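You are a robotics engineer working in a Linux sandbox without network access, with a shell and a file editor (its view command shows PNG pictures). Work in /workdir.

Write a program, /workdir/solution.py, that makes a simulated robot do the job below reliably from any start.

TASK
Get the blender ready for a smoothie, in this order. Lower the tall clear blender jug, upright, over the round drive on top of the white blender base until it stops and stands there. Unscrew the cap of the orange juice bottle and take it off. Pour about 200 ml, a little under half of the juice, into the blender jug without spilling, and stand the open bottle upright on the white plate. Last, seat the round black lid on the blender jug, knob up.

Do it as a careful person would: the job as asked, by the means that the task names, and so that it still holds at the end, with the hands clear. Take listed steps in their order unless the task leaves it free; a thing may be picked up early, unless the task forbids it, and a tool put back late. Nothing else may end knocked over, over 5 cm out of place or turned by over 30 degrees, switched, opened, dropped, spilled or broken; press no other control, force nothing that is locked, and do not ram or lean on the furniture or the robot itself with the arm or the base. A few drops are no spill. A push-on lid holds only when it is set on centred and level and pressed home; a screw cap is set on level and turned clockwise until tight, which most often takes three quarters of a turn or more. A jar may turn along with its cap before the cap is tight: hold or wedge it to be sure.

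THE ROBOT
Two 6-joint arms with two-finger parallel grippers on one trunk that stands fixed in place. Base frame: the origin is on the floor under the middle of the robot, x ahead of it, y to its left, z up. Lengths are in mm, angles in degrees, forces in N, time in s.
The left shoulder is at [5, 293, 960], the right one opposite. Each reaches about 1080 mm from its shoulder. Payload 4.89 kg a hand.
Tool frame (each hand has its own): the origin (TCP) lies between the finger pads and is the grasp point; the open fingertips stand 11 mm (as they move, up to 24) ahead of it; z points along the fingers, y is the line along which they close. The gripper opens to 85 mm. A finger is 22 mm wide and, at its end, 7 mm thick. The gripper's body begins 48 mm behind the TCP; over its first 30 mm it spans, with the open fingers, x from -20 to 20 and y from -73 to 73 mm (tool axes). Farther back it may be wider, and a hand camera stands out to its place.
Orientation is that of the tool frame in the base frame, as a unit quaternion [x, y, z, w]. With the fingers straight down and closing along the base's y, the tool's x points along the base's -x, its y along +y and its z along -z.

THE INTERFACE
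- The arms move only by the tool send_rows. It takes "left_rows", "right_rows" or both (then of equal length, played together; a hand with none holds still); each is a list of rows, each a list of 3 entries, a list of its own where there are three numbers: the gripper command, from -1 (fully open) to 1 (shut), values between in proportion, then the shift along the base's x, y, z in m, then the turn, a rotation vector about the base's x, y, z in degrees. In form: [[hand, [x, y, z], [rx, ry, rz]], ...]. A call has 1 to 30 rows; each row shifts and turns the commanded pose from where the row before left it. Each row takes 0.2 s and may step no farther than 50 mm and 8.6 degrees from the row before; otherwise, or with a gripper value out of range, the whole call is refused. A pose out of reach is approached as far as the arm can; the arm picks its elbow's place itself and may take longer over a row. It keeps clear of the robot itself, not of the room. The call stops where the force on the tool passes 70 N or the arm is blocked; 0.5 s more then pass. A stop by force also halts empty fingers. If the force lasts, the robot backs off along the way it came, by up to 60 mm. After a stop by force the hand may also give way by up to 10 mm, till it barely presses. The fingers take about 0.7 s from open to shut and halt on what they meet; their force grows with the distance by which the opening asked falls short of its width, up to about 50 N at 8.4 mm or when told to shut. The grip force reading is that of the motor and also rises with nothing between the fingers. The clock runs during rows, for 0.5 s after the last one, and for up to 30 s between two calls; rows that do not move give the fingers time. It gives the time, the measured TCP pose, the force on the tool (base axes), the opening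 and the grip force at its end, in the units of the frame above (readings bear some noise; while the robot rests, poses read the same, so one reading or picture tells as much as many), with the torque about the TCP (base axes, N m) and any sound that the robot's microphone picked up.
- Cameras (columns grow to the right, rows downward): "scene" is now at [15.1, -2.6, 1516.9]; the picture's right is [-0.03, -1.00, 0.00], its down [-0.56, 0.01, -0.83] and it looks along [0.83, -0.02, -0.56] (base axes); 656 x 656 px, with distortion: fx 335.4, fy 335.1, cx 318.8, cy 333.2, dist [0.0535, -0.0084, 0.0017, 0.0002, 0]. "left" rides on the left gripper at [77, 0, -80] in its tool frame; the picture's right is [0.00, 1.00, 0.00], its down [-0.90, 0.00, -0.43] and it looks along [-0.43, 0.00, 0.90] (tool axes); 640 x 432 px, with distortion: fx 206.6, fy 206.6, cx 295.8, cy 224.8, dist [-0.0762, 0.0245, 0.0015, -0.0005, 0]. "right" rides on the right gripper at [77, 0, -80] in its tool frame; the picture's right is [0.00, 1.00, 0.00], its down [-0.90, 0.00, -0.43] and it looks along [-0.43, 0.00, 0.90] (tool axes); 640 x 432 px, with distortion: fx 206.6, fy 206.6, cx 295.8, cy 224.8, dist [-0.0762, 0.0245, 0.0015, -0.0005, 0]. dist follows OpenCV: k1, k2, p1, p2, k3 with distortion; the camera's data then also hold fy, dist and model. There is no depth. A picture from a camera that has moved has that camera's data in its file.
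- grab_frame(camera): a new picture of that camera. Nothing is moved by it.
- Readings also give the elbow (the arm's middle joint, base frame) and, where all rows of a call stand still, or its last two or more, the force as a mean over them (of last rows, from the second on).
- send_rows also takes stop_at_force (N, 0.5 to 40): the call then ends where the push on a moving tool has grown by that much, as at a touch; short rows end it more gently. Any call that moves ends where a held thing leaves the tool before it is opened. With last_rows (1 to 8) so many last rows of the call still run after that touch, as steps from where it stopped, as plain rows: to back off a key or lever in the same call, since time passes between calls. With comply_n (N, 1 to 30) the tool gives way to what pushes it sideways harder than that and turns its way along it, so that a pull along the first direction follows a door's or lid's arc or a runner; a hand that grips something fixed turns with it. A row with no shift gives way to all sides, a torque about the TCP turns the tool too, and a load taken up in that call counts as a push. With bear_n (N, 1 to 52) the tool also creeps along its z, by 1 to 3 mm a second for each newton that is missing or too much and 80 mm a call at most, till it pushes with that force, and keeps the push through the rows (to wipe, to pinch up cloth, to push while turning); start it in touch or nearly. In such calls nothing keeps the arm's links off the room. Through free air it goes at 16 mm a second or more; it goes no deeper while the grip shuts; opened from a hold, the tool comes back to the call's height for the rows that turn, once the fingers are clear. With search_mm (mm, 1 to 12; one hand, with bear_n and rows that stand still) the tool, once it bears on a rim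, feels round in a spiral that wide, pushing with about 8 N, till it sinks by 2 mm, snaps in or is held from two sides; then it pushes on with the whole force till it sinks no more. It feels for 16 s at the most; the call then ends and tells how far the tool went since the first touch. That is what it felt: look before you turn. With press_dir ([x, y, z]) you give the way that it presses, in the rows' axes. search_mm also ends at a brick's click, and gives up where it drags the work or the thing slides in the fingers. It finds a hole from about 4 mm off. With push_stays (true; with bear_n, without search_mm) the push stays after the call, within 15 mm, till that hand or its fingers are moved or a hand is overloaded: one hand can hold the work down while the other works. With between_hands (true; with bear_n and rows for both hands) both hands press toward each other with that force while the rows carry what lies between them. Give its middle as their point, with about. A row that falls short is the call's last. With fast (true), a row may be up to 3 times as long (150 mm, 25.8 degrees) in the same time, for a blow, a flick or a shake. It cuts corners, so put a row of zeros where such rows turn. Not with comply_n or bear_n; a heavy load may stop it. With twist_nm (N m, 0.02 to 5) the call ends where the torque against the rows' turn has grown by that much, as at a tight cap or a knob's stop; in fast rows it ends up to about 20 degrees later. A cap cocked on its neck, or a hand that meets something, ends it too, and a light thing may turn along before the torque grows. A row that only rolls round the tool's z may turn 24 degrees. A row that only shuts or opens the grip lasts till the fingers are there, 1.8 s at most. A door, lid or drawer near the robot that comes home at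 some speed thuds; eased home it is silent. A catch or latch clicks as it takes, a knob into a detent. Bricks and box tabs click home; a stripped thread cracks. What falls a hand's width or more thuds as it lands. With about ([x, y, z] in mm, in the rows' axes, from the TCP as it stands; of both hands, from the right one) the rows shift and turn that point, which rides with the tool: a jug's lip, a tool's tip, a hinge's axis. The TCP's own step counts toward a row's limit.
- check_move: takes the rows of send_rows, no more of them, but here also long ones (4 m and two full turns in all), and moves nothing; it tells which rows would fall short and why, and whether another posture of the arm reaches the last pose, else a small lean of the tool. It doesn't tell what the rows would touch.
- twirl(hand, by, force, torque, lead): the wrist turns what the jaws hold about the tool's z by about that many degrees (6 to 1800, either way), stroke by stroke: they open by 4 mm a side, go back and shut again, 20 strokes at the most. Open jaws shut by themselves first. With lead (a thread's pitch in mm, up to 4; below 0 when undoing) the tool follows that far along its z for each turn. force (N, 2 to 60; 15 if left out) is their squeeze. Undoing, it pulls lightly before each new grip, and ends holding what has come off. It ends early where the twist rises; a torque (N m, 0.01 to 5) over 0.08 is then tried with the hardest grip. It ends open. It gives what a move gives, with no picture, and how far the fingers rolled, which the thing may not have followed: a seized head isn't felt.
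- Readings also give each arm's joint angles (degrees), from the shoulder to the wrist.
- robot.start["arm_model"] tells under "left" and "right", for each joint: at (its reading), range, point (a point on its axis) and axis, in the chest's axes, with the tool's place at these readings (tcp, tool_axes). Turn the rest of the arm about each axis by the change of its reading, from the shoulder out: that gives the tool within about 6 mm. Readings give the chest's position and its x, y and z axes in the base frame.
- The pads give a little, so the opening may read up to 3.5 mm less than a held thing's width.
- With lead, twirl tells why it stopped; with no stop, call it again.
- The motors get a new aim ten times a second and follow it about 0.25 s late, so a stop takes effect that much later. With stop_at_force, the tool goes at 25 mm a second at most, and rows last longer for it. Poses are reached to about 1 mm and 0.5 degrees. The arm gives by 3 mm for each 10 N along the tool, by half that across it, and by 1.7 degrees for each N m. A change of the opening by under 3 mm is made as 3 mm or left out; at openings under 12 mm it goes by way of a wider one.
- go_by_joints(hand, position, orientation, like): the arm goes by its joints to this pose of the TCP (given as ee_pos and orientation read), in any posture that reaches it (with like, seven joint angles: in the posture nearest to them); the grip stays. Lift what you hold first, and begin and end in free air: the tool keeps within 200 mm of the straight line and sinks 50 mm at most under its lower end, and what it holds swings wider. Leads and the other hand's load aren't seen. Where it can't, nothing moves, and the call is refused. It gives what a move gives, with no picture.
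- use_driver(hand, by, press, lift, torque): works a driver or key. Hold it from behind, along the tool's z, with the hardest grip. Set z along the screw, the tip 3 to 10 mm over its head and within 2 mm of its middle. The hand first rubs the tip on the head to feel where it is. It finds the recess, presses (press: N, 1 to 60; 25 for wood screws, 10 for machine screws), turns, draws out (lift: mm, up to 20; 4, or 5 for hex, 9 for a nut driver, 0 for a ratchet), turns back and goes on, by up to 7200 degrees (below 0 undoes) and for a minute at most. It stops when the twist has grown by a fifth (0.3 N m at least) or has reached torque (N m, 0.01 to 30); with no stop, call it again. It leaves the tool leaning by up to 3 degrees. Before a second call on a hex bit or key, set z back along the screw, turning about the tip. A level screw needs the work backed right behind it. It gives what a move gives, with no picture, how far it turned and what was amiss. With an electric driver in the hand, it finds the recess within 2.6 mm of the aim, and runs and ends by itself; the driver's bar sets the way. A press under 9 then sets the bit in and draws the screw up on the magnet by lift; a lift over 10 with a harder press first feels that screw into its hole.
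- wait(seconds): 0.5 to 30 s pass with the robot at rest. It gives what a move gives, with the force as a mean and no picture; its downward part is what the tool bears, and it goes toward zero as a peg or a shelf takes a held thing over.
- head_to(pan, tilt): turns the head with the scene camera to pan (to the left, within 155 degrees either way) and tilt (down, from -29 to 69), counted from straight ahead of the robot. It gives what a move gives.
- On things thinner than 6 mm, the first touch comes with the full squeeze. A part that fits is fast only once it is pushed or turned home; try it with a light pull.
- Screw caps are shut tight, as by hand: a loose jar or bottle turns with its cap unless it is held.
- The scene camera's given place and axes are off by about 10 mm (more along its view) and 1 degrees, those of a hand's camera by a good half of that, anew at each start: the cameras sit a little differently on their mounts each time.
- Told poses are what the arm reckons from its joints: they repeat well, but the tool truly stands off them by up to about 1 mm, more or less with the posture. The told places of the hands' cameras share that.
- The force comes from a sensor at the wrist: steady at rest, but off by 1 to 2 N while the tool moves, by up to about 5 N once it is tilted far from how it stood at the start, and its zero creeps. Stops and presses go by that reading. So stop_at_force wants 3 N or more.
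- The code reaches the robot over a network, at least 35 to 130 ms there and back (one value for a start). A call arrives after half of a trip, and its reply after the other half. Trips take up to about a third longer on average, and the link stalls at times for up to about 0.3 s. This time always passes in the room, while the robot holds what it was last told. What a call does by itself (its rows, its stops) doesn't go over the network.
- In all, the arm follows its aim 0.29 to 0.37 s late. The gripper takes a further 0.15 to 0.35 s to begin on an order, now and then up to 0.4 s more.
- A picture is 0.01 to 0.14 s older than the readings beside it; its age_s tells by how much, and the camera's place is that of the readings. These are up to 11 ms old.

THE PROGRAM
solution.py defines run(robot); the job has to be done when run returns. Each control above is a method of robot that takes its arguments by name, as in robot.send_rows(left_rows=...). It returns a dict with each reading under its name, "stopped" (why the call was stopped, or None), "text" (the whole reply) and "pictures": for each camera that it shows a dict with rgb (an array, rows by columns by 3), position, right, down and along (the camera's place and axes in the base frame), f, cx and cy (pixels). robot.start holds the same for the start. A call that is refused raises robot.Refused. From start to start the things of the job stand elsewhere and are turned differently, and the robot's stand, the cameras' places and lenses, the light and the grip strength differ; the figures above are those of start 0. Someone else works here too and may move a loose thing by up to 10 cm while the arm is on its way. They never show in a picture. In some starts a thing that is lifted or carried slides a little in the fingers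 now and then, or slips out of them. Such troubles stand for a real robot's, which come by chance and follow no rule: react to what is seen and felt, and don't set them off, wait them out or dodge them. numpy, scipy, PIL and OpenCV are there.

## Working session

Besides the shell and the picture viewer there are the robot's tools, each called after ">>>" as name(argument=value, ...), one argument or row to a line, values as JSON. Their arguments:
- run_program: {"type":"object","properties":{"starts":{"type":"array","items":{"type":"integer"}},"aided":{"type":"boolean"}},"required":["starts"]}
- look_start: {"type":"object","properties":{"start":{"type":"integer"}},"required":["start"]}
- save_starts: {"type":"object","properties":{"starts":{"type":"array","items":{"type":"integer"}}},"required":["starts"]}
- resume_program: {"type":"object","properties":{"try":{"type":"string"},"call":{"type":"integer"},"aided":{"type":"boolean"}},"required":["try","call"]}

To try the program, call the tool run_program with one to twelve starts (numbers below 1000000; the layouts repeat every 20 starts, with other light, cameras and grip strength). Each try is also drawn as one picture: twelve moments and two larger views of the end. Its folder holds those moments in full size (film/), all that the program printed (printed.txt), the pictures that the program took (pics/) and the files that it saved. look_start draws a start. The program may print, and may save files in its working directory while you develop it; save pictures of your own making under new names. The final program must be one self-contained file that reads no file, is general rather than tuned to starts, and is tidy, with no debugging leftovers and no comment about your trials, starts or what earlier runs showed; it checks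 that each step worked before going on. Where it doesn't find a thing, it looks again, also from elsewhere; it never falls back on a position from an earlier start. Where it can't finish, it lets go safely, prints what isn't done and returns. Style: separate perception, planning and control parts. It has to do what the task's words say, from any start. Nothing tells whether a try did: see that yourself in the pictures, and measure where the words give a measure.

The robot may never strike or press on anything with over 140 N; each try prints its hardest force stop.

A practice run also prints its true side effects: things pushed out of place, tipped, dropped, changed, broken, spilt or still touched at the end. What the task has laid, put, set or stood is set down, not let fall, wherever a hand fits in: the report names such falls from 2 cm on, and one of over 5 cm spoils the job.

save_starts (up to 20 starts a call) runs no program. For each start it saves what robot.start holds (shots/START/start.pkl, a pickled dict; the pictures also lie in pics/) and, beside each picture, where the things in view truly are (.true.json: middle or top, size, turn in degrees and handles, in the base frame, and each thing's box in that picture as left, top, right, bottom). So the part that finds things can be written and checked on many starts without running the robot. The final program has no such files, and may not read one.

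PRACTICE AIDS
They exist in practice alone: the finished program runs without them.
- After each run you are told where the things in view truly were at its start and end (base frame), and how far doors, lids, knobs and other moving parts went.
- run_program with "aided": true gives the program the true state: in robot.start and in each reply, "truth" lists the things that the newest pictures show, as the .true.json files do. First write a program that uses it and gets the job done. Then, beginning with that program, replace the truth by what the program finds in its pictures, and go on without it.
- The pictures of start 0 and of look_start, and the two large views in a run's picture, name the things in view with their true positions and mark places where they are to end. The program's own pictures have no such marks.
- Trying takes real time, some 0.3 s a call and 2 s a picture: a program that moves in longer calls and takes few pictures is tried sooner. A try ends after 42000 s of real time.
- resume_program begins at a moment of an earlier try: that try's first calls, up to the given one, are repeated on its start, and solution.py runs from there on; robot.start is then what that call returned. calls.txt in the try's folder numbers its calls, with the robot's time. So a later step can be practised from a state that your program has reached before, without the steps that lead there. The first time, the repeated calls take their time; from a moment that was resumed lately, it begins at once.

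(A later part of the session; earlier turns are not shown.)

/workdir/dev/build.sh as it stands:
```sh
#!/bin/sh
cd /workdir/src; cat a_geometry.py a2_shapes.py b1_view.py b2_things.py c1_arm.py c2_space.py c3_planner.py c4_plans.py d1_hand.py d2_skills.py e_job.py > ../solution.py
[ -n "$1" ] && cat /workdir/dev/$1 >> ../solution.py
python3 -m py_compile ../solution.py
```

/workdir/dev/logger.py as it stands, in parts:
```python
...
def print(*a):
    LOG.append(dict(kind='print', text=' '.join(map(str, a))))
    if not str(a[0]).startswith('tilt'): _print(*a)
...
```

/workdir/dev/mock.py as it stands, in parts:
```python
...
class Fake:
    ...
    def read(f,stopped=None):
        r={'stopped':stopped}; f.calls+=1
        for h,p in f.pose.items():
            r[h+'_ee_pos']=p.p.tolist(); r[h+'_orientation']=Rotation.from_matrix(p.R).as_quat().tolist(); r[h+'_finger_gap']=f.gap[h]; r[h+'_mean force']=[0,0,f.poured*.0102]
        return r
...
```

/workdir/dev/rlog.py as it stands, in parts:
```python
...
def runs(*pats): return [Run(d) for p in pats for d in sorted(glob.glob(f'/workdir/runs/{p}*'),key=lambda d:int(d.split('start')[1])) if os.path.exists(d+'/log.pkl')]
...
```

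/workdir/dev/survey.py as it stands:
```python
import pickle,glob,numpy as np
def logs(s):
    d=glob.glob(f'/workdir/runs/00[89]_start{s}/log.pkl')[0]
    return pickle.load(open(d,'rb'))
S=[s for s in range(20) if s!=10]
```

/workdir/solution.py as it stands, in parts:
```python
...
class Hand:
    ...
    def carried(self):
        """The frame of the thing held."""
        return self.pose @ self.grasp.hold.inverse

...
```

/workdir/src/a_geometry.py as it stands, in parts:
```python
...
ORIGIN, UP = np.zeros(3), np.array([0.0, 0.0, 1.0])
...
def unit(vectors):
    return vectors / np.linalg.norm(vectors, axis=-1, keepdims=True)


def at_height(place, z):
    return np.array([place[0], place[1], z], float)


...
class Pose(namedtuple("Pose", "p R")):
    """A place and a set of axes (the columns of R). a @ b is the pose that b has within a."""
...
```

```bash
cd /workdir; cat src/e_job.py; ls runs | tail -30
```

```text
# ======================================================================================
# The job
# ======================================================================================

class Job(Skills):
    """The steps of the job. Each can be begun again after trouble, from whatever the hands then hold."""

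    TRIES = 6
    PORTION, AFTERFLOW, SHORTFALL, ML_PER_DEGREE = 200.0, 22.0, 20.0, 22.0
    SAFE_TILT, LAST_TILT = 64.0, 96.0

    def __init__(self, robot):
        super().__init__(robot)
        self.unscrewed = False
        self.poured, self.dry_tilt = 0.0, self.SAFE_TILT

    def steps(self):
        return [("find the things", self.survey),
                ("stand the jug on the blender base", self.seat_jug),
                ("take the cap off the bottle", self.open_bottle),
                ("pour 200 ml of juice into the jug", self.pour),
                ("stand the bottle on the plate", self.stand_bottle),
                ("seat the lid on the jug", self.seat_lid)]

    def attempt(self, step):
        for failures in range(self.TRIES):
            self.planner.scatter = 3.0 * max(failures - 1, 0)
            try:
                self.recover()
                return step()
            except Trouble as trouble:
                if failures == self.TRIES - 1:
                    raise
                print(f"Trying again: {trouble}.")

    def survey(self):
        if not self.world.room:
            self.see_room()
        self.rest(self.left)
        self.calibrate(self.right)
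        self.measure_room()
        self.find("plate")
        self.find("bottle")
        self.rest(self.right)
        self.calibrate(self.left)
        self.find("lid")
        self.find("base")
        self.rest(self.left)

    def seat_jug(self):
        left, world = self.left, self.world
        self.keep_track("base")
        if not left.grasp:
            self.take_jug()
        seated = self.planner.jug_seat(left.grasp)
        self.go(left, self.planner.beside(left.grasp, seated))
        self.confirm(left, "base")
        self.set_down(left, upright(world.seat("jug"), seated.yaw), (HOVER, HOVER / 2))
        self.let_go(left)
        views = list(itertools.islice(self.views_of("jug", world.seat("jug"), FRONT), 1)) or [left.look()]
        foot, fit = locate(jug_match, views, world.seat("jug"), 25)
        if fit < SOUGHT["jug"].clear or apart(foot, world.seat("jug")) > 6:
            raise Trouble("the jug does not stand centred on the drive")
        world.things["jug"] = Pose(foot, world.things["jug"].R)

    def take_jug(self):
        left = self.left
        self.find("jug")
        self.world.surveyed = True
        grasp = self.planner.jug_grasp()
        self.go(left, grasp.outside(self.world.things["jug"], 1.2))
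        jug = self.confirm(left, "jug")
        left.grip(grasp.opening)
        left.move(grasp.outside(jug, 0.8), speed=10)
        self.reach_in(left, grasp, jug)
        self.close_on(left, grasp, self.confirm(left, "jug", hub_match))
        self.lift(left)
        self.mind_hold(left)

    def take_bottle(self):
        right = self.right
        self.rest(self.left)
        self.find("bottle")
        frame = self.world.things["bottle"] = self.planner.bottle_approach()
        self.go(right, BOTTLE_GRASP.outside(frame, 1.15))
        for share in (0.6, 0.0):
            self.reach_in(right, BOTTLE_GRASP, self.confirm(right, "bottle"), share)
        self.close_on(right, BOTTLE_GRASP, self.confirm(right, "bottle"))

    def open_bottle(self):
        if not self.left.grasp:
            if not self.right.grasp:
                self.take_bottle()
            self.unscrew_cap()
        if self.left.grasp:
            self.put_away(self.left)

    def unscrew_cap(self):
        """The right hand holds the bottle where it stands, and the left takes the cap off if it is still on it."""
        left, right = self.left, self.right
        bottle = right.carried
        stand, cap = self.planner.unscrewing(right.grasp, bottle)
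        if stand is not bottle:
            self.lift(right)
            self.bring(right, stand)
            self.set_down(right, stand)
        self.go(left, CAP_GRASP.outside(cap))
        foot, fit = locate(cap_match, [left.look()], cap.p, 15)
        if fit < 0.3:
            if self.unscrewed:
                return
            raise Trouble("the cap is not to be seen on the bottle")
        cap = Pose(foot, cap.R)
        left.grip(CAP_GRASP.opening)
        left.move(CAP_GRASP.outside(cap, 0.5), speed=10)
        self.reach_in(left, CAP_GRASP, cap)
        left.twirl(-480, force=30, lead=-3)
        self.unscrewed = True
        self.close_on(left, CAP_GRASP, left.pose @ CAP_GRASP.hold.inverse)
        if left.glide([left.pose.moved(25 * UP)], 2, 1, stop_at_force=6):
            left.grasp = None
            raise Trouble("the cap is still on its thread")
        self.lift(left)

    def pour(self):
        left, right = self.left, self.right
        self.keep_track("jug")
        if not right.grasp:
            self.take_bottle()
        yaw, rise, watch = self.planner.pouring(right.grasp)
        self.go(left, watch)
        if right.carried.p[2] < COUNTER_Z + 20:
            self.lift(right)
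        jug = self.world.things["jug"].p

        def tilt_to(end, speed):
            start = right.carried.lean
            tilts = np.linspace(start, end, int(abs(end - start) // 5) + 2)[1:]
            right.move(*(pour_frame(jug, yaw, rise, tilt) @ right.grasp.hold for tilt in tilts),
                       speed=5 * speed, twist=speed)

        self.bring(right, pour_frame(jug, yaw, rise, 0), 0)
        self.mind_hold(right)
        self.sight(left.look(), "jug", collar_match)
        tilt_to(self.SAFE_TILT, 3)
        weight = right.weigh(2) + self.poured * JUICE_WEIGHT
        tilt = self.dry_tilt
        try:
            while self.poured < self.PORTION - self.AFTERFLOW and tilt < self.LAST_TILT:
                tilt += np.clip(0.6 * (self.PORTION - self.poured) / self.ML_PER_DEGREE, 0.5, 3.0)
                tilt_to(tilt, 1.2)
                self.gauge(jug, weight)
                self.dry_tilt = max(tilt - 4, self.SAFE_TILT)
        finally:
            if right.feels(right.grasp):
                tilt_to(self.SAFE_TILT, 3)
                self.gauge(jug, weight)
                tilt_to(0, 3)
        if self.poured < self.PORTION - self.SHORTFALL:
            raise Trouble(f"the jug holds only {self.poured:.0f} ml")
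        print(f"The jug holds about {self.poured:.0f} ml of juice.")

    def gauge(self, jug, weight):
        """Note how much has been poured: by the level in the jug or, while none shows, by the bottle's weight."""
        weighed = (weight - self.right.weigh(1, 2.0)) / JUICE_WEIGHT
        seen = juice_volume(self.left.look(), jug)
        self.poured = max(weighed, 0.0) if seen is None else seen
        print(f"tilt {self.right.carried.lean:.1f} weighed {weighed:.0f} seen {seen}")

    def stand_bottle(self):
        right, world = self.right, self.world
        self.keep_track("plate")
        if not right.grasp:
            self.take_bottle()
            self.lift(right)
        stand = self.planner.plate_stand(right.grasp)
        self.bring(right, stand, 2 * HOVER)
        self.confirm(right, "plate", far_rim_match)
        self.set_down(right, upright(world.seat("bottle"), stand.yaw), (1.5 * HOVER,))
        self.let_go(right)
        if apart(self.confirm(right, "bottle").p, world.seat("bottle")) > 25:
            raise Trouble("the bottle does not stand in the middle of the plate")
        self.rest(right)

    def seat_lid(self):
        left = self.left
        if left.grasp:
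            self.put_away(left)
        self.keep_track("jug")
        self.take_lid()
        self.bring(left, self.planner.lid_seat(left.grasp))
        self.mind_hold(left)
        seated = self.planner.lid_seat(left.grasp)
        self.bring(left, seated)
        self.set_down(left, seated)
        if left.carried.p[2] < seated.p[2] + 6:
            left.press(20)
            self.mind_hold(left)
        if not self.sits(left.carried, seated):
            self.lift(left)
            self.world.lost.add("jug")
            raise Trouble("the lid came down on the jug's rim")
        self.let_go(left)
        if not self.sits(self.confirm_raised_lid(), seated):
            raise Trouble("the lid does not sit level in the jug")
        self.rest(left)

    @staticmethod
    def sits(lid, seated):
        return lid.lean < 4.5 and lid.p[2] < seated.p[2] + 3.5 and apart(lid.p, seated.p) < 10

    def confirm_raised_lid(self):
        """The frame of the lid on the jug, where it may lie askew; if it is not there, it has to be on the counter."""
        lid, held = self.world.things["lid"], HELD["lid"]
        frame, fit = locate_tipped(held.match, self.left.look(), lid, LID_EDGE * UP, (16, 16), (24, 24, 8), 4.0)
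        if fit < held.clear:
            self.world.things["lid"] = upright(at_height(lid.p, COUNTER_Z))
            raise Trouble("the lid is not to be seen on the jug")
        self.world.things["lid"] = frame
        return frame

    def take_lid(self):
        left = self.left
        raised = self.world.things["lid"].p[2] > COUNTER_Z + BASE_HEIGHT

        def confirm():
            return self.confirm_raised_lid() if raised else self.confirm(left, "lid", close_lid_match)

        if not raised:
            self.find("lid")
        grasp, self.world.things["lid"] = self.planner.lid_approach()
        self.go(left, grasp.outside(self.world.things["lid"], 1.5))
        lid = confirm()
        left.grip(grasp.opening)
        left.move(grasp.outside(lid, 0.5), speed=10)
        self.reach_in(left, grasp, confirm())
        self.close_on(left, grasp, confirm())
        self.lift(left)

    def give_up(self):
        """Put down what the hands hold and draw them back, as far as that can be done safely."""
        for hand in self.hands.values():
            try:
                self.recover()
                if hand.grasp:
                    self.lift(hand)
                    self.put_away(hand)
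                if self.world.room:
                    self.rest(hand)
            except Trouble as trouble:
                print(f"The {hand.name} hand stays where it is: {trouble}.")


def run(robot):
    job = Job(robot)
    steps = job.steps()
    for number, (_, step) in enumerate(steps):
        try:
            job.attempt(step)
        except Trouble as trouble:
            print(f"Giving up: {trouble}. Not done: {'; '.join(what for what, _ in steps[number:])}.")
            job.give_up()
            return
    print("The blender is ready.")
017_start3
017_start7
018_start16
019_start16
020_start16
020_start3
021_start11
021_start13
021_start14
021_start17
021_start18
021_start23
021_start36
021_start4
021_start5
021_start7
021_start8
021_start9
022_start0
022_start1
022_start11
022_start13
022_start14
022_start15
022_start19
022_start23
022_start4
022_start6
022_start8
022_start9
```

```bash
cd /workdir; cat dev/rlog.py; cat dev/logger.py; ls -la runs/022_start4 runs/022_start9; cat runs/022_start4/printed.txt; cd dev; python3 rlog.py 022_start4 seat_lid moves | tail -70
```

```text
from lib import *
class Run:
    def __init__(s,d):
        s.d=d if d.startswith('/') else f'/workdir/runs/{d}'; s.L=pickle.load(open(s.d+'/log.pkl','rb')); s.name=os.path.basename(s.d)
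        fs=[f for f in sorted(glob.glob(s.d+'/pics/*.png'),key=lambda f:int(os.path.basename(f).split('_')[0])) if not os.path.basename(f).startswith('000_')]
        s.G=[e for e in s.L if e['kind']=='grab_frame']; T={}
        for e in s.L:
            if e['kind']=='grab_frame':
                e['now']=frames(e['read'].get('truth')); T={**T,**e['now']}; e['T']=T; last=e
            elif e['kind']=='locate': e['grab']=last
        # head_to and twirl give no picture
        s.fs=fs
        for e,f in zip(s.G[::-1],fs[::-1]):
            assert f.endswith(e['args']['camera']+'.png'),(f,e['args']); e['file']=f
    def view(s,e):
        return View(dict(e['pic'],rgb=cv2.imread(e['file'])[:,:,::-1].copy())).mounted(e.get('mount',np.zeros(6)))
NAMES={'blender jug':'jug','blender':'base','orange juice bottle':'bottle','side plate':'plate','blender lid':'lid','lid':'cap'}
HALF=dict(jug=102.7,base=75,bottle=99,plate=10,lid=19.5,cap=8)
def frames(truth):
    o={}
    for t in truth or []:
        n=NAMES.get(t['name'])
        if n: o[n]=dict(foot=np.array(t['centre'])-HALF[n]*UP-(25*heading(t['yaw']) if n=='jug' else 0),tilt=t['tilt'],yaw=t['yaw'],raw=t)
    return o
OF=dict(held_jug='jug',close_lid='lid',far_rim='plate',raised_lid='lid',bottle_foot='bottle',drive='base',jug='jug',hub='jug',collar='jug',lid='lid',bottle='bottle',plate='plate',cap='cap')
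def runs(*pats): return [Run(d) for p in pats for d in sorted(glob.glob(f'/workdir/runs/{p}*'),key=lambda d:int(d.split('start')[1])) if os.path.exists(d+'/log.pkl')]
def show(r,sel='',moves=False):
    for e in r.L:
        if sel and e['kind']!='print' and sel not in e['where']: continue
        if e['kind']=='print': print('  >>',e['text'][:150])
        elif e['kind']=='locate' and not (np.ndim(e['reach'])==0 and e['reach']==120 and not moves):
            t=e['grab']['now'].get(OF[e['match'][:-6]]); print(e['grab']['n'],e['where'][-34:],e['match'][:-6],e['n'],f"{e['fit']:.2f}",np.round(e['foot']-t['foot'],1) if t else np.round(e['foot']))
        elif e['kind']=='grab_frame':
            for k,(c,p) in e['held'].items():
                t=e['now'].get(k)
                if t and not(k=='bottle' and Pose(*c).lean>20): print(e['n'],'  held',k,'centre err',np.round(Pose(*c).outer([25*(k=='jug'),0,HALF[k]])-t['raw']['centre'],1),'tilt',t['tilt'],'gap',round(e['gap'],1))
        elif e['kind']=='locate': pass
        elif moves or e['read'].get('stopped') or e['read'].get('heard'):
            h='right' if 'right_rows' in e['args'] else 'left'; R=e['read']; print(e['n'],e['where'][-34:],h[0],R[h+'_ee_pos'],R[h+'_force'],R[h+'_finger_gap'],(R.get('stopped') or '')[:70],R.get('heard') or '')
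if __name__=='__main__':
    for r in runs(sys.argv[1]): print('==',r.name); show(r,*sys.argv[2:])


# ---- development logger ----
import pickle, sys as _sys, time as _time, traceback as _tb
LOG = []
_run, _locate, _print = run, locate, print
def _where():
    f = _sys._getframe(2); out = []
    while f and f.f_code.co_name != 'attempt':
        out.append(f.f_code.co_name); f = f.f_back
    return '/'.join(n for n in out[::-1] if n not in ('call', 'send', 'glide', 'picture', '<lambda>', 'f'))
def print(*a):
    LOG.append(dict(kind='print', text=' '.join(map(str, a))))
    if not str(a[0]).startswith('tilt'): _print(*a)
def locate(match, views, centre, reach, *a, **k):
    r = _locate(match, views, centre, reach, *a, **k)
    if 'locate_held' not in _where(): LOG.append(dict(kind='locate', match=match.__name__, foot=r[0], fit=r[1], n=len(views), reach=reach, where=_where()))
    return r
class _Robot:
    def __init__(s, r): s.r = r; s.start = r.start; s.Refused = r.Refused; s.n = 0
    def __getattr__(s, name):
        def f(**k):
            r = getattr(s.r, name)(**k); s.n += 1; job = JOBS[-1]
            e = dict(kind=name, n=s.n, wall=_time.time(), cpu=_time.process_time(), where=_where(), args={a: (len(b) if a.endswith('rows') else b) for a, b in k.items()},
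                     read={a: b for a, b in r.items() if a not in ('pictures', 'text') and (a != 'truth' or name == 'grab_frame')})
            if name == 'grab_frame':
                c = k['camera']; e['pic'] = {a: b for a, b in r['pictures'][c].items() if a != 'rgb'}
                e['things'] = {a: tuple(b) for a, b in job.world.things.items()}
                if c != 'scene':
                    h = job.hands[c]; e.update(mount=h.mount, pose=tuple(h.pose), gap=h.gap)
                e['held'] = {h.grasp.name: (tuple(h.carried), tuple(h.pose)) for h in job.hands.values() if h.grasp}
            LOG.append(e); return r
        return f
JOBS = []; _init = Job.__init__
def _new(self, robot): JOBS.append(self); _init(self, robot)
Job.__init__ = _new
def run(robot):
    try: _run(_Robot(robot))
    except Exception: _print(_tb.format_exc()[-900:])
    finally: pickle.dump(LOG, open('log.pkl', 'wb'))
runs/022_start4:
total 1468
drwxr-xr-x  2 agent agent    4096 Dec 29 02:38 .
drwxr-xr-x 72 agent agent    4096 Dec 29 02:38 ..
-rw-r--r--  1 agent agent    2767 Jan  1  1970 calls.txt
-rw-r--r--  1 agent agent 1162340 Jan  1  1970 film.png
-rw-r--r--  1 agent agent  239579 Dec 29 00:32 log.pkl
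-rw-r--r--  1 agent agent      74 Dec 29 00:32 printed.txt
-rw-r--r--  1 agent agent   79229 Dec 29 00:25 solution.py

runs/022_start9:
total 1464
drwxr-xr-x  2 agent agent    4096 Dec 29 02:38 .
drwxr-xr-x 72 agent agent    4096 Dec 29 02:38 ..
-rw-r--r--  1 agent agent    2618 Jan  1  1970 calls.txt
-rw-r--r--  1 agent agent 1172615 Jan  1  1970 film.png
-rw-r--r--  1 agent agent  223639 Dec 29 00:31 log.pkl
-rw-r--r--  1 agent agent      65 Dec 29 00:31 printed.txt
-rw-r--r--  1 agent agent   79229 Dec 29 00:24 solution.py
Trying again: the lid slipped out of the left hand.
The blender is ready.
== 022_start4
80 at_lid/take_lid/find/views/go/move l [476.5, 283.0, 1226.8] [0.8, -0.8, 0.7] 85.1  
81 _lid/take_lid/find/views/look/wait l [476.6, 282.8, 1227.0] [0.5, -0.7, 0.6] 85.1  
82 seat_lid/take_lid/find lid 1 0.63 [-1.2  0.3  0.5]
83 at_lid/take_lid/find/views/go/move l [527.7, 268.4, 1225.8] [0.0, -0.7, 0.4] 85.1  
84 _lid/take_lid/find/views/look/wait l [527.8, 268.4, 1225.8] [0.2, -0.9, 0.1] 85.1  
85 seat_lid/take_lid/find lid 2 0.62 [-0.9  0.3  0.5]
86 seat_lid/take_lid/go/move l [474.5, 374.6, 1026.9] [0.2, -1.5, -0.6] 85.1  
87 take_lid/confirm/confirm/look/wait l [474.5, 374.2, 1026.9] [-0.1, -1.8, -0.4] 85.1  
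88 lid/take_lid/confirm/confirm/sight close_lid 1 0.46 [-0.9 -0.1  0.5]
88 lid/take_lid/confirm/confirm/sight close_lid 1 0.46 [-0.9 -0.1  0.5]
89 seat_lid/take_lid/grip l [474.5, 374.2, 1026.9] [0.0, -1.9, -0.7] 66.4  
90 seat_lid/take_lid/move l [511.8, 400.4, 994.5] [0.3, -1.6, -0.7] 66.4  
91 take_lid/confirm/confirm/look/wait l [511.7, 400.4, 994.5] [0.2, -1.5, -0.7] 66.4  
92 lid/take_lid/confirm/confirm/sight close_lid 1 0.39 [-3.1 -2.   0.5]
92 lid/take_lid/confirm/confirm/sight close_lid 1 0.39 [-3.1 -2.   0.5]
93 t_lid/take_lid/reach_in/creep/move l [528.0, 411.3, 980.2] [0.0, -1.7, -0.5] 66.4  
94 take_lid/confirm/confirm/look/wait l [527.9, 411.3, 980.2] [0.2, -1.7, -0.6] 66.4  
95 lid/take_lid/confirm/confirm/sight close_lid 1 0.38 [-3.3 -2.5  0.5]
95 lid/take_lid/confirm/confirm/sight close_lid 1 0.38 [-3.3 -2.5  0.5]
96 seat_lid/take_lid/close_on/grip l [528.0, 412.1, 980.1] [0.1, -1.4, -0.6] 50.9  
97 seat_lid/take_lid/lift/shift/move l [528.4, 412.2, 1002.9] [0.6, -1.1, -0.6] 22.1 stopped in row 6 (left hand): the held thing left the tool; the comman 
  >> Trying again: the lid slipped out of the left hand.
100 at_lid/take_lid/find/views/go/grip l [491.5, 386.1, 1033.8] [0.0, -1.4, -1.1] 85.1  
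101 at_lid/take_lid/find/views/go/move l [473.0, 279.9, 1225.9] [0.4, -0.6, -0.4] 85.1  
102 _lid/take_lid/find/views/look/wait l [473.3, 279.9, 1225.5] [0.2, -0.6, 0.1] 85.1  
103 seat_lid/take_lid/find lid 1 0.65 [-0.8 -0.4  0.5]
104 at_lid/take_lid/find/views/go/move l [526.6, 268.8, 1226.7] [0.4, -0.4, -0.3] 85.1  
105 _lid/take_lid/find/views/look/wait l [526.6, 268.8, 1226.7] [0.5, -0.5, -0.2] 85.1  
106 seat_lid/take_lid/find lid 2 0.63 [-0.5 -0.1  0.5]
107 seat_lid/take_lid/go/move l [474.2, 375.0, 1026.0] [-0.3, -1.8, -0.6] 85.1  
108 take_lid/confirm/confirm/look/wait l [474.5, 375.0, 1026.1] [-0.2, -2.0, -0.6] 85.1  
109 lid/take_lid/confirm/confirm/sight close_lid 1 0.46 [-1.3 -1.4  0.5]
109 lid/take_lid/confirm/confirm/sight close_lid 1 0.46 [-1.3 -1.4  0.5]
110 seat_lid/take_lid/grip l [474.5, 375.0, 1026.2] [-0.1, -1.7, -0.5] 66.4  
111 seat_lid/take_lid/move l [510.5, 400.4, 994.8] [0.2, -1.7, -0.8] 66.4  
112 take_lid/confirm/confirm/look/wait l [510.4, 400.4, 995.0] [0.1, -1.6, -0.7] 66.4  
113 lid/take_lid/confirm/confirm/sight close_lid 1 0.37 [-2.5 -2.4  0.5]
113 lid/take_lid/confirm/confirm/sight close_lid 1 0.37 [-2.5 -2.4  0.5]
114 t_lid/take_lid/reach_in/creep/move l [528.0, 412.6, 980.4] [-0.1, -1.8, -0.5] 66.4  
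115 take_lid/confirm/confirm/look/wait l [527.9, 412.5, 980.3] [-0.2, -1.7, -0.6] 66.4  
116 lid/take_lid/confirm/confirm/sight close_lid 1 0.39 [-3.4 -2.5  0.5]
116 lid/take_lid/confirm/confirm/sight close_lid 1 0.39 [-3.4 -2.5  0.5]
117 seat_lid/take_lid/close_on/grip l [527.8, 412.5, 980.4] [-0.1, -1.9, -0.5] 50.9  
118 seat_lid/take_lid/lift/shift/move l [527.7, 412.3, 1015.2] [0.4, -2.1, -1.9] 50.9  
119 seat_lid/bring/go/move l [491.8, 412.1, 1014.5] [0.4, -1.4, -1.7] 50.9  
120 seat_lid/bring/go/move l [491.9, 412.2, 1360.2] [0.3, -1.4, -2.2] 48.3  
121 seat_lid/bring/go/move l [872.1, 97.6, 1360.4] [-0.7, 0.1, -2.4] 46.1  
122 seat_lid/mind_hold/look/wait l [872.1, 97.6, 1360.3] [-0.6, -0.1, -2.2] 46.1  
123   held lid centre err [-9.1  2.3  5.5] tilt 5 gap 46.1
124 seat_lid/bring/go/move l [853.4, 102.4, 1365.2] [-0.3, -0.7, -2.8] 46.1  
125 seat_lid/set_down/move l [853.1, 102.1, 1366.4] [-0.7, -0.7, -2.1] 46.1  
126 t_lid/set_down/mind_hold/look/wait l [853.1, 102.1, 1366.3] [-0.8, -0.8, -2.5] 46.1  
127   held lid centre err [ 6.3  1.1 -4.4] tilt 2 gap 46.1
128 seat_lid/set_down/move l [854.9, 103.2, 1365.4] [-1.0, -0.4, -2.4] 46.1  
129 seat_lid/set_down/touch_down l [855.0, 103.6, 1325.5] [0.8, -0.3, 3.0] 45.6  
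130 seat_lid/set_down/touch_down l [855.4, 103.5, 1325.5] [1.1, -0.7, -0.1] 45.6 stopped in row 5 (left hand): the force on the tool changed by as much 
131 seat_lid/set_down/touch_down l [855.2, 103.4, 1325.5] [0.8, -0.3, 0.1] 45.6 stopped in row 5 (left hand): the force on the tool changed by as much 
132 seat_lid/press l [852.7, 103.6, 1325.6] [2.8, -1.8, 19.0] 45.6  
133 seat_lid/press/shift/move l [855.0, 102.9, 1325.5] [1.2, -1.3, 5.7] 45.6  
134 seat_lid/mind_hold/look/wait l [854.9, 103.0, 1325.5] [1.0, -1.6, 5.6] 45.6  
135   held lid centre err [ 4.2 -1.9 -2.2] tilt 0 gap 45.6
136 seat_lid/let_go/draw_back/grip l [855.2, 102.9, 1325.5] [-0.9, -0.4, -1.3] 66.4  
137 seat_lid/let_go/draw_back/move l [811.2, 115.2, 1352.0] [-0.7, -0.6, -1.7] 66.4  
138 t_lid/confirm_raised_lid/look/wait l [810.8, 115.1, 1352.4] [-0.7, -0.6, -1.5] 66.4  
140 seat_lid/rest/go/grip l [810.8, 115.1, 1352.4] [-0.8, -0.6, -1.5] 85.1  
141 seat_lid/rest/go/move l [461.4, 330.2, 1330.2] [0.1, 0.4, -0.2] 85.1  
  >> The blender is ready.
```

```bash
cd /workdir/dev; cat > t_g1.py <<'E'
from rlog import *
for r in runs('022'):
    g=[(e['where'].split('/')[-2][:5],round(e['read']['left_finger_gap'],1)) for e in r.L if e['kind'] in('send_rows',) and 'seat_lid' in e['where'] and e['read']['left_finger_gap']<60]
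    print(r.name,[x[1] for x in g])
    for e in r.L:
        if e['kind']=='print': print('  >>',e['text'])
        if e['kind']=='locate' and e['match']=='close_lid_match' and e['reach']==12:
            t=e['grab']['now'].get('lid'); p=Pose(*e['grab']['pose']); a=unit(at_height(p.R[:,2],0)); d=e['foot']-t['foot']
            print('    along %.1f across %.1f fit %.2f pitch %.0f'%(d@a,d@np.cross(UP,a),e['fit'],np.degrees(np.arcsin(-p.R[2,2]))),end=';')
    print()
E
python3 t_g1.py; cat lib.py
```

```text
022_start0 [50.4, 50.4, 50.4, 50.4, 50.4, 50.4, 50.4, 50.4, 50.4, 50.4, 50.4, 50.4]
    along -2.7 across 0.4 fit 0.47 pitch 34;    along -5.0 across 0.1 fit 0.40 pitch 34;    along -5.0 across -0.3 fit 0.47 pitch 34;  >> The blender is ready.

022_start1 [50.4, 50.4, 50.4, 50.4, 50.4, 50.4, 50.4, 50.4, 50.4, 50.4, 50.4, 50.4]
    along 0.0 across 1.3 fit 0.51 pitch 47;    along 0.7 across 1.5 fit 0.43 pitch 47;    along -1.3 across 0.2 fit 0.36 pitch 47;  >> The blender is ready.

022_start4 [50.9, 22.1, 50.9, 50.9, 50.9, 48.3, 46.1, 46.1, 46.1, 46.1, 45.6, 45.6, 45.6, 45.6, 45.6]
    along -0.8 across 0.5 fit 0.46 pitch 34;    along -3.6 across 0.2 fit 0.39 pitch 34;    along -4.1 across -0.1 fit 0.38 pitch 34;  >> Trying again: the lid slipped out of the left hand.
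    along -1.9 across -0.3 fit 0.46 pitch 34;    along -3.4 across -0.5 fit 0.37 pitch 34;    along -4.2 across -0.2 fit 0.39 pitch 34;  >> The blender is ready.

022_start6 [51.3, 51.3, 51.3, 51.3, 51.3, 51.3, 51.3, 51.3, 51.3, 51.3, 51.3, 51.3]
    along 0.8 across 1.7 fit 0.53 pitch 47;    along -8.4 across 30.6 fit 0.16 pitch 47;  >> Trying again: the lid is not where it was.
    along -0.5 across 1.4 fit 0.44 pitch 47;    along -1.3 across 0.8 fit 0.46 pitch 47;    along -2.0 across 0.7 fit 0.40 pitch 47;  >> The blender is ready.

022_start8 [51.2, 51.2, 51.2, 51.2, 51.2, 51.2, 51.2, 51.2, 51.2, 51.2, 51.2, 51.2]
    along -0.3 across 0.0 fit 0.40 pitch 55;    along -0.4 across -0.4 fit 0.46 pitch 55;    along -1.4 across -1.4 fit 0.45 pitch 56;  >> The blender is ready.

022_start9 [51.8, 51.8, 51.8, 51.8, 51.8, 51.8, 51.8, 51.8, 51.8, 51.8, 51.8, 51.8]
    along -0.7 across 0.6 fit 0.51 pitch 47;    along 36.1 across 55.5 fit 0.12 pitch 47;  >> Trying again: the lid is not where it was.
    along -1.0 across 0.7 fit 0.49 pitch 47;    along -1.3 across -0.2 fit 0.51 pitch 47;    along -1.1 across 0.2 fit 0.40 pitch 47;  >> The blender is ready.

022_start11 [50.8, 50.8, 50.8, 50.8, 50.8, 50.8, 50.8, 50.8, 50.8, 50.8, 50.8, 50.8]
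    along 0.6 across 1.9 fit 0.46 pitch 47;    along -1.0 across 0.7 fit 0.39 pitch 47;    along -1.9 across -0.1 fit 0.37 pitch 47;  >> The blender is ready.

022_start13 [51.3, 51.3, 51.3, 51.3, 51.3, 51.3, 51.3, 51.3, 51.3, 51.3, 51.3, 51.3]
    along -0.7 across 0.6 fit 0.45 pitch 55;    along -0.9 across -0.0 fit 0.46 pitch 55;    along -1.3 across 0.0 fit 0.46 pitch 55;  >> The blender is ready.

022_start14 [51.1, 51.1, 51.1, 51.1, 51.1, 51.1, 51.1, 51.1, 51.1, 51.1, 51.1, 51.1]
    along -1.8 across 0.1 fit 0.47 pitch 47;    along -1.7 across 0.3 fit 0.42 pitch 47;    along -2.3 across -0.6 fit 0.35 pitch 47;  >> The blender is ready.

022_start15 [50.8, 50.8, 50.8, 50.8, 50.8, 50.8, 50.8, 50.8, 50.8, 50.8, 50.8, 50.8]
    along -0.4 across 0.8 fit 0.44 pitch 47;    along -2.9 across -0.4 fit 0.36 pitch 47;    along -2.8 across 1.7 fit 0.36 pitch 47;  >> The blender is ready.

022_start19 [50.8, 50.8, 50.8, 50.8, 50.8, 50.8, 50.8, 50.8, 50.8, 50.8, 50.8, 50.8]
    along -1.8 across -0.1 fit 0.45 pitch 40;    along -3.2 across 0.0 fit 0.41 pitch 40;    along -3.2 across 0.2 fit 0.36 pitch 40;  >> The blender is ready.

022_start23 [50.4, 50.4, 50.4, 50.4, 50.4, 50.4, 50.4, 50.4, 50.4, 50.4, 50.4, 50.4]
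    along -1.4 across 0.6 fit 0.45 pitch 47;    along -0.5 across 1.4 fit 0.34 pitch 47;    along -1.2 across -0.2 fit 0.33 pitch 47;  >> The blender is ready.

import sys,pickle,time,glob,cv2,os
sys.path.insert(0,'/workdir/dev')
for _f in sorted(glob.glob('/workdir/src/*.py'),key=lambda f:os.path.basename(f).replace('a_','a1')): exec(compile(open(_f).read(),_f,'exec'))
np.set_printoptions(precision=2,suppress=True,linewidth=170)
from survey import logs,S
def toolpose(e):
    h=e['cam']; return Pose(np.array(e['read'][h+'_ee_pos']),Rotation.from_quat(e['read'][h+'_orientation']).as_matrix())
def truth(L):
    T={t['name']:t for e in L for t in e['truth']}; f=lambda n:at_height(T[n]['centre'],930)
    return dict(jug=f('blender jug')-25*heading(T['blender jug']['yaw']),handle=T['blender jug']['yaw'],base=f('blender'),bottle=f('lid'),plate=f('side plate'),lid=f('blender lid'))
def crop(v,curves,size=480,g=.55,pad=12,dots=True):
    uv=np.concatenate([v.pixels(c).ravel() for c in curves]); m=(uv.real.max()+uv.real.min())/2+.5j*(uv.imag.max()+uv.imag.min()); h=max(np.ptp(uv.real),np.ptp(uv.imag))/2+pad
    s=size/(2*h); M=np.array([[s,0,size/2-s*m.real],[0,s,size/2-s*m.imag]])
    im=cv2.warpAffine(v.picture['rgb'][:,:,::-1].copy(),M,(size,size),flags=cv2.INTER_CUBIC); im=(255*(im/255.)**g).astype(np.uint8)
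    if dots:
      for p in (uv-m)*s+size/2*(1+1j):
        if abs(p)<1e4: cv2.circle(im,(int(p.real*16),int(p.imag*16)),16,(0,255,0),-1,cv2.LINE_AA,4)
    return im
def sheet(ims,cols,out='/workdir/view/m.png'):
    ims=list(ims)
    while len(ims)%cols: ims.append(ims[0]*0)
    cv2.imwrite(out,np.vstack([np.hstack(ims[i:i+cols]) for i in range(0,len(ims),cols)]))
def label(im,t): return cv2.putText(np.ascontiguousarray(im),t,(5,18),0,.55,(0,255,255),1)
```

```bash
cd /workdir; cp -r src dev/src_022; python3 - <<'E'
p='/workdir/src/e_job.py'; s=open(p).read()
a='''        print(f"tilt {self.right.carried.lean:.1f} weighed {weighed:.0f} seen {seen}")\n'''
assert a in s; open(p,'w').write(s.replace(a,''))
E
dev/build.sh; tail -15 solution.py; awk 'length>120' solution.py; python3 -m pyflakes solution.py 2>&1 | head; cat dev/mock.py | head -80; time python3 dev/mock.py 2>&1 | tail -30
```

```text
            except Trouble as trouble:
                print(f"The {hand.name} hand stays where it is: {trouble}.")


def run(robot):
    job = Job(robot)
    steps = job.steps()
    for number, (_, step) in enumerate(steps):
        try:
            job.attempt(step)
        except Trouble as trouble:
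            print(f"Giving up: {trouble}. Not done: {'; '.join(what for what, _ in steps[number:])}.")
            job.give_up()
            return
    print("The blender is ready.")
python3.13: No module named pyflakes
"""Planner/logic test without rendering: perception is replaced by the truth."""
import sys,pickle,time,numpy as np,builtins
sys.path.insert(0,'/workdir')
import solution as s
from solution import Pose,upright,UP,Rotation
np.set_printoptions(precision=0,suppress=True,linewidth=170)
D=pickle.load(open('/workdir/dev/layouts.pkl','rb'))
import os; RIM=int(os.environ.get('RIM',0))
class FV:
    def __init__(v,p): pass
    def mounted(v,m): return v
s.View=FV
class Fake:
    class Refused(Exception): pass
    def __init__(f,n,T):
        st=pickle.load(open(f'/workdir/shots/{n}/start.pkl','rb')); f.T=T
        f.pose={h:Pose(np.array(st[h+'_ee_pos']),Rotation.from_quat(st[h+'_orientation']).as_matrix()) for h in('left','right')}
        f.th=dict(jug=upright(T['jug'],T['handle']),base=upright(T['base']),bottle=upright(T['bottle']),plate=upright(T['plate']),lid=upright(T['lid']),cap=upright(T['bottle']+185*UP))
        f.gap={'left':85.,'right':85.}; f.held={'left':None,'right':None}; f.calls=f.pics=f.rows=0; f.poured=0; f.capped=True; f.pressed=False; f.rim=RIM
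        f.start=dict(st); f.start.update(f.read())
    def read(f,stopped=None):
        r={'stopped':stopped}; f.calls+=1
        for h,p in f.pose.items():
            r[h+'_ee_pos']=p.p.tolist(); r[h+'_orientation']=Rotation.from_matrix(p.R).as_quat().tolist(); r[h+'_finger_gap']=f.gap[h]; r[h+'_mean force']=[0,0,f.poured*.0102]
        return r
    def wait(f,seconds): return f.read()
    def head_to(f,**k): return f.read()
    def twirl(f,**k): f.capped=False; return f.read()
    def grab_frame(f,camera):
        f.pics+=1; return {'pictures':{camera:dict(right=[1,0,0],down=[0,1,0],along=[0,0,1],position=[0,0,0])}}
    def fault(f,n):
        if n=='lid':
            if f.rim==2: f.th[n]=f.th[n].moved([-9,4,8])@s.tipping(s.ORIGIN,[3,9])
            f.rim=0
    def support(f,n):
        p=f.th[n].p
        if n=='jug' and s.apart(p,f.th['base'].p)<60: return 1080
        if n=='lid' and s.apart(p,f.th['jug'].p)<30: return f.th['jug'].p[2]+194+10*(f.rim==1)
        if n=='bottle' and s.apart(p,f.th['plate'].p)<60: return 936
        return 930
    def send_rows(f,left_rows=None,right_rows=None,stop_at_force=None,**k):
        h='left' if left_rows else 'right'; rows=left_rows or right_rows; assert 0<len(rows)<=30
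        if f.pressed: f.pressed=False; return f.read()
        f.pressed='bear_n' in k
        for g,d,r in rows:
            f.rows+=1
            assert np.linalg.norm(d)<=.05 and np.linalg.norm(r)<=8.6 and -1<=g<=1,(g,d,r)
            p=f.pose[h]; old=p; p=f.pose[h]=Pose(p.p+1000*np.array(d),Rotation.from_rotvec(r,degrees=True).as_matrix()@p.R); ask=(1-g)*42.5
            if not f.held[h]:
                f.gap[h]=ask
                for n,w,ok in(('jug',6.5,lambda q:abs(np.hypot(*q[:2])-66)<5 and 180<q[2]<200),('cap',39.5,lambda q:np.linalg.norm(q-23*UP)<6),('bottle',66,lambda q:np.linalg.norm(q-90*UP)<12),('lid',50,lambda q:np.linalg.norm(q-52*UP)<15)):
                    if ask<w and ok(f.th[n].inner(p.p)): f.held[h]=(n,p.inverse@f.th[n]); f.gap[h]=w
            elif ask>f.gap[h]: n=f.held[h][0]; f.th[n]=upright(s.at_height(f.th[n].p,f.support(n)),f.th[n].yaw); f.held[h]=None; f.gap[h]=ask; f.fault(n)
            else:
                n,rel=f.held[h][:2]
                if n=='jug' and len(f.held[h])==2 and d[2]>0:
                    hold=rel.inverse; al=s.unit(s.at_height(hold.R[:,2],0)); rel=(s.tipping(hold.p,-3*np.sign(np.cross(al,hold.p)[2])*al[:2])@hold).inverse; f.held[h]=(n,rel,1)
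                f.th[n]=p@rel
                if n=='bottle':
                    f.poured=max(f.poured,17*(f.th[n].lean-74))
                    if f.capped: f.th['cap']=f.th[n].moved(185*UP)
                if stop_at_force and d[2]<0 and f.th[n].p[2]<f.support(n):
                    f.pose[h]=old; f.th[n]=old@rel; return f.read('force')
        return f.read()
def test(n,T,verbose=False):
    f=Fake(n,T); out=[]
    by={s.held_jug_match:"jug",s.close_lid_match:'lid',s.far_rim_match:'plate',s.bottle_foot_match:'bottle',s.raised_lid_match:'lid',s.drive_match:'base',s.jug_match:'jug',s.hub_match:'jug',s.collar_match:'jug',s.lid_match:'lid',s.bottle_match:'bottle',s.plate_match:'plate',s.cap_match:'cap'}
    def locate(match,views,centre,reach,rise=0):
        p=f.th[by[match]].p; ok=(np.abs(p-centre)[:2]<=np.broadcast_to(reach,2)+1).all() and abs(p[2]-centre[2])<8+rise
        return (s.at_height(p,p[2] if rise else centre[2]),.9) if ok else (centre,0.)
    s.locate=locate; s.find_room=lambda v:upright(T['room']); s.find_mount=lambda *a:np.zeros(6); s.find_handle=lambda *a:(f.th['jug'].yaw,3); s.juice_volume=lambda *a:f.poured
    s.locate_tipped=lambda match,view,frame,*a,**k:(f.th[by[match]]@upright(s.ORIGIN,frame.yaw-f.th[by[match]].yaw),.9)
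    s.print=lambda *a:out.append(' '.join(map(str,a)))
    ch=[]
    def choose(self,options,legs,what,orig=ORIG):
        r=orig(self,options,legs,what); m=min((v,k) for l in legs(r) for k,v in self.margins(l).items()); d=[o[0] for o in options if o[1] is r][0]
        if m[0]<12 or d>9+12*('watch' in what) or verbose: ch.append(f'{what[3:]}:{m[1]} {m[0]:.0f}/d{d:.0f}')
        return r
    s.Navigator.choose=choose
    t=time.time(); s.run(f)
0 5s calls 169 pics 51 rows 837 [] []
1 2s calls 170 pics 51 rows 842 [] []
2 2s calls 171 pics 51 rows 849 [] []
3 2s calls 169 pics 51 rows 835 [] []
4 3s calls 171 pics 51 rows 852 [] []
5 2s calls 170 pics 51 rows 842 [] []
6 3s calls 169 pics 51 rows 829 [] []
7 4s calls 178 pics 52 rows 900 ['unscrew the cap:other arm 22/d18'] []
8 2s calls 170 pics 51 rows 843 [] []
9 2s calls 170 pics 51 rows 846 [] []
11 2s calls 169 pics 51 rows 823 [] []
12 3s calls 181 pics 52 rows 898 ['unscrew the cap:other arm 22/d17'] []
13 3s calls 170 pics 51 rows 850 ['put the cap down:lid 34/d10'] []
14 2s calls 169 pics 51 rows 836 [] []
15 1s calls 169 pics 51 rows 824 [] []
16 4s calls 172 pics 51 rows 857 [] []
17 4s calls 170 pics 51 rows 831 [] []
18 4s calls 172 pics 51 rows 835 [] []
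19 2s calls 169 pics 51 rows 836 [] []
real	0m52.379s
user	0m51.263s
sys	0m1.257s
```

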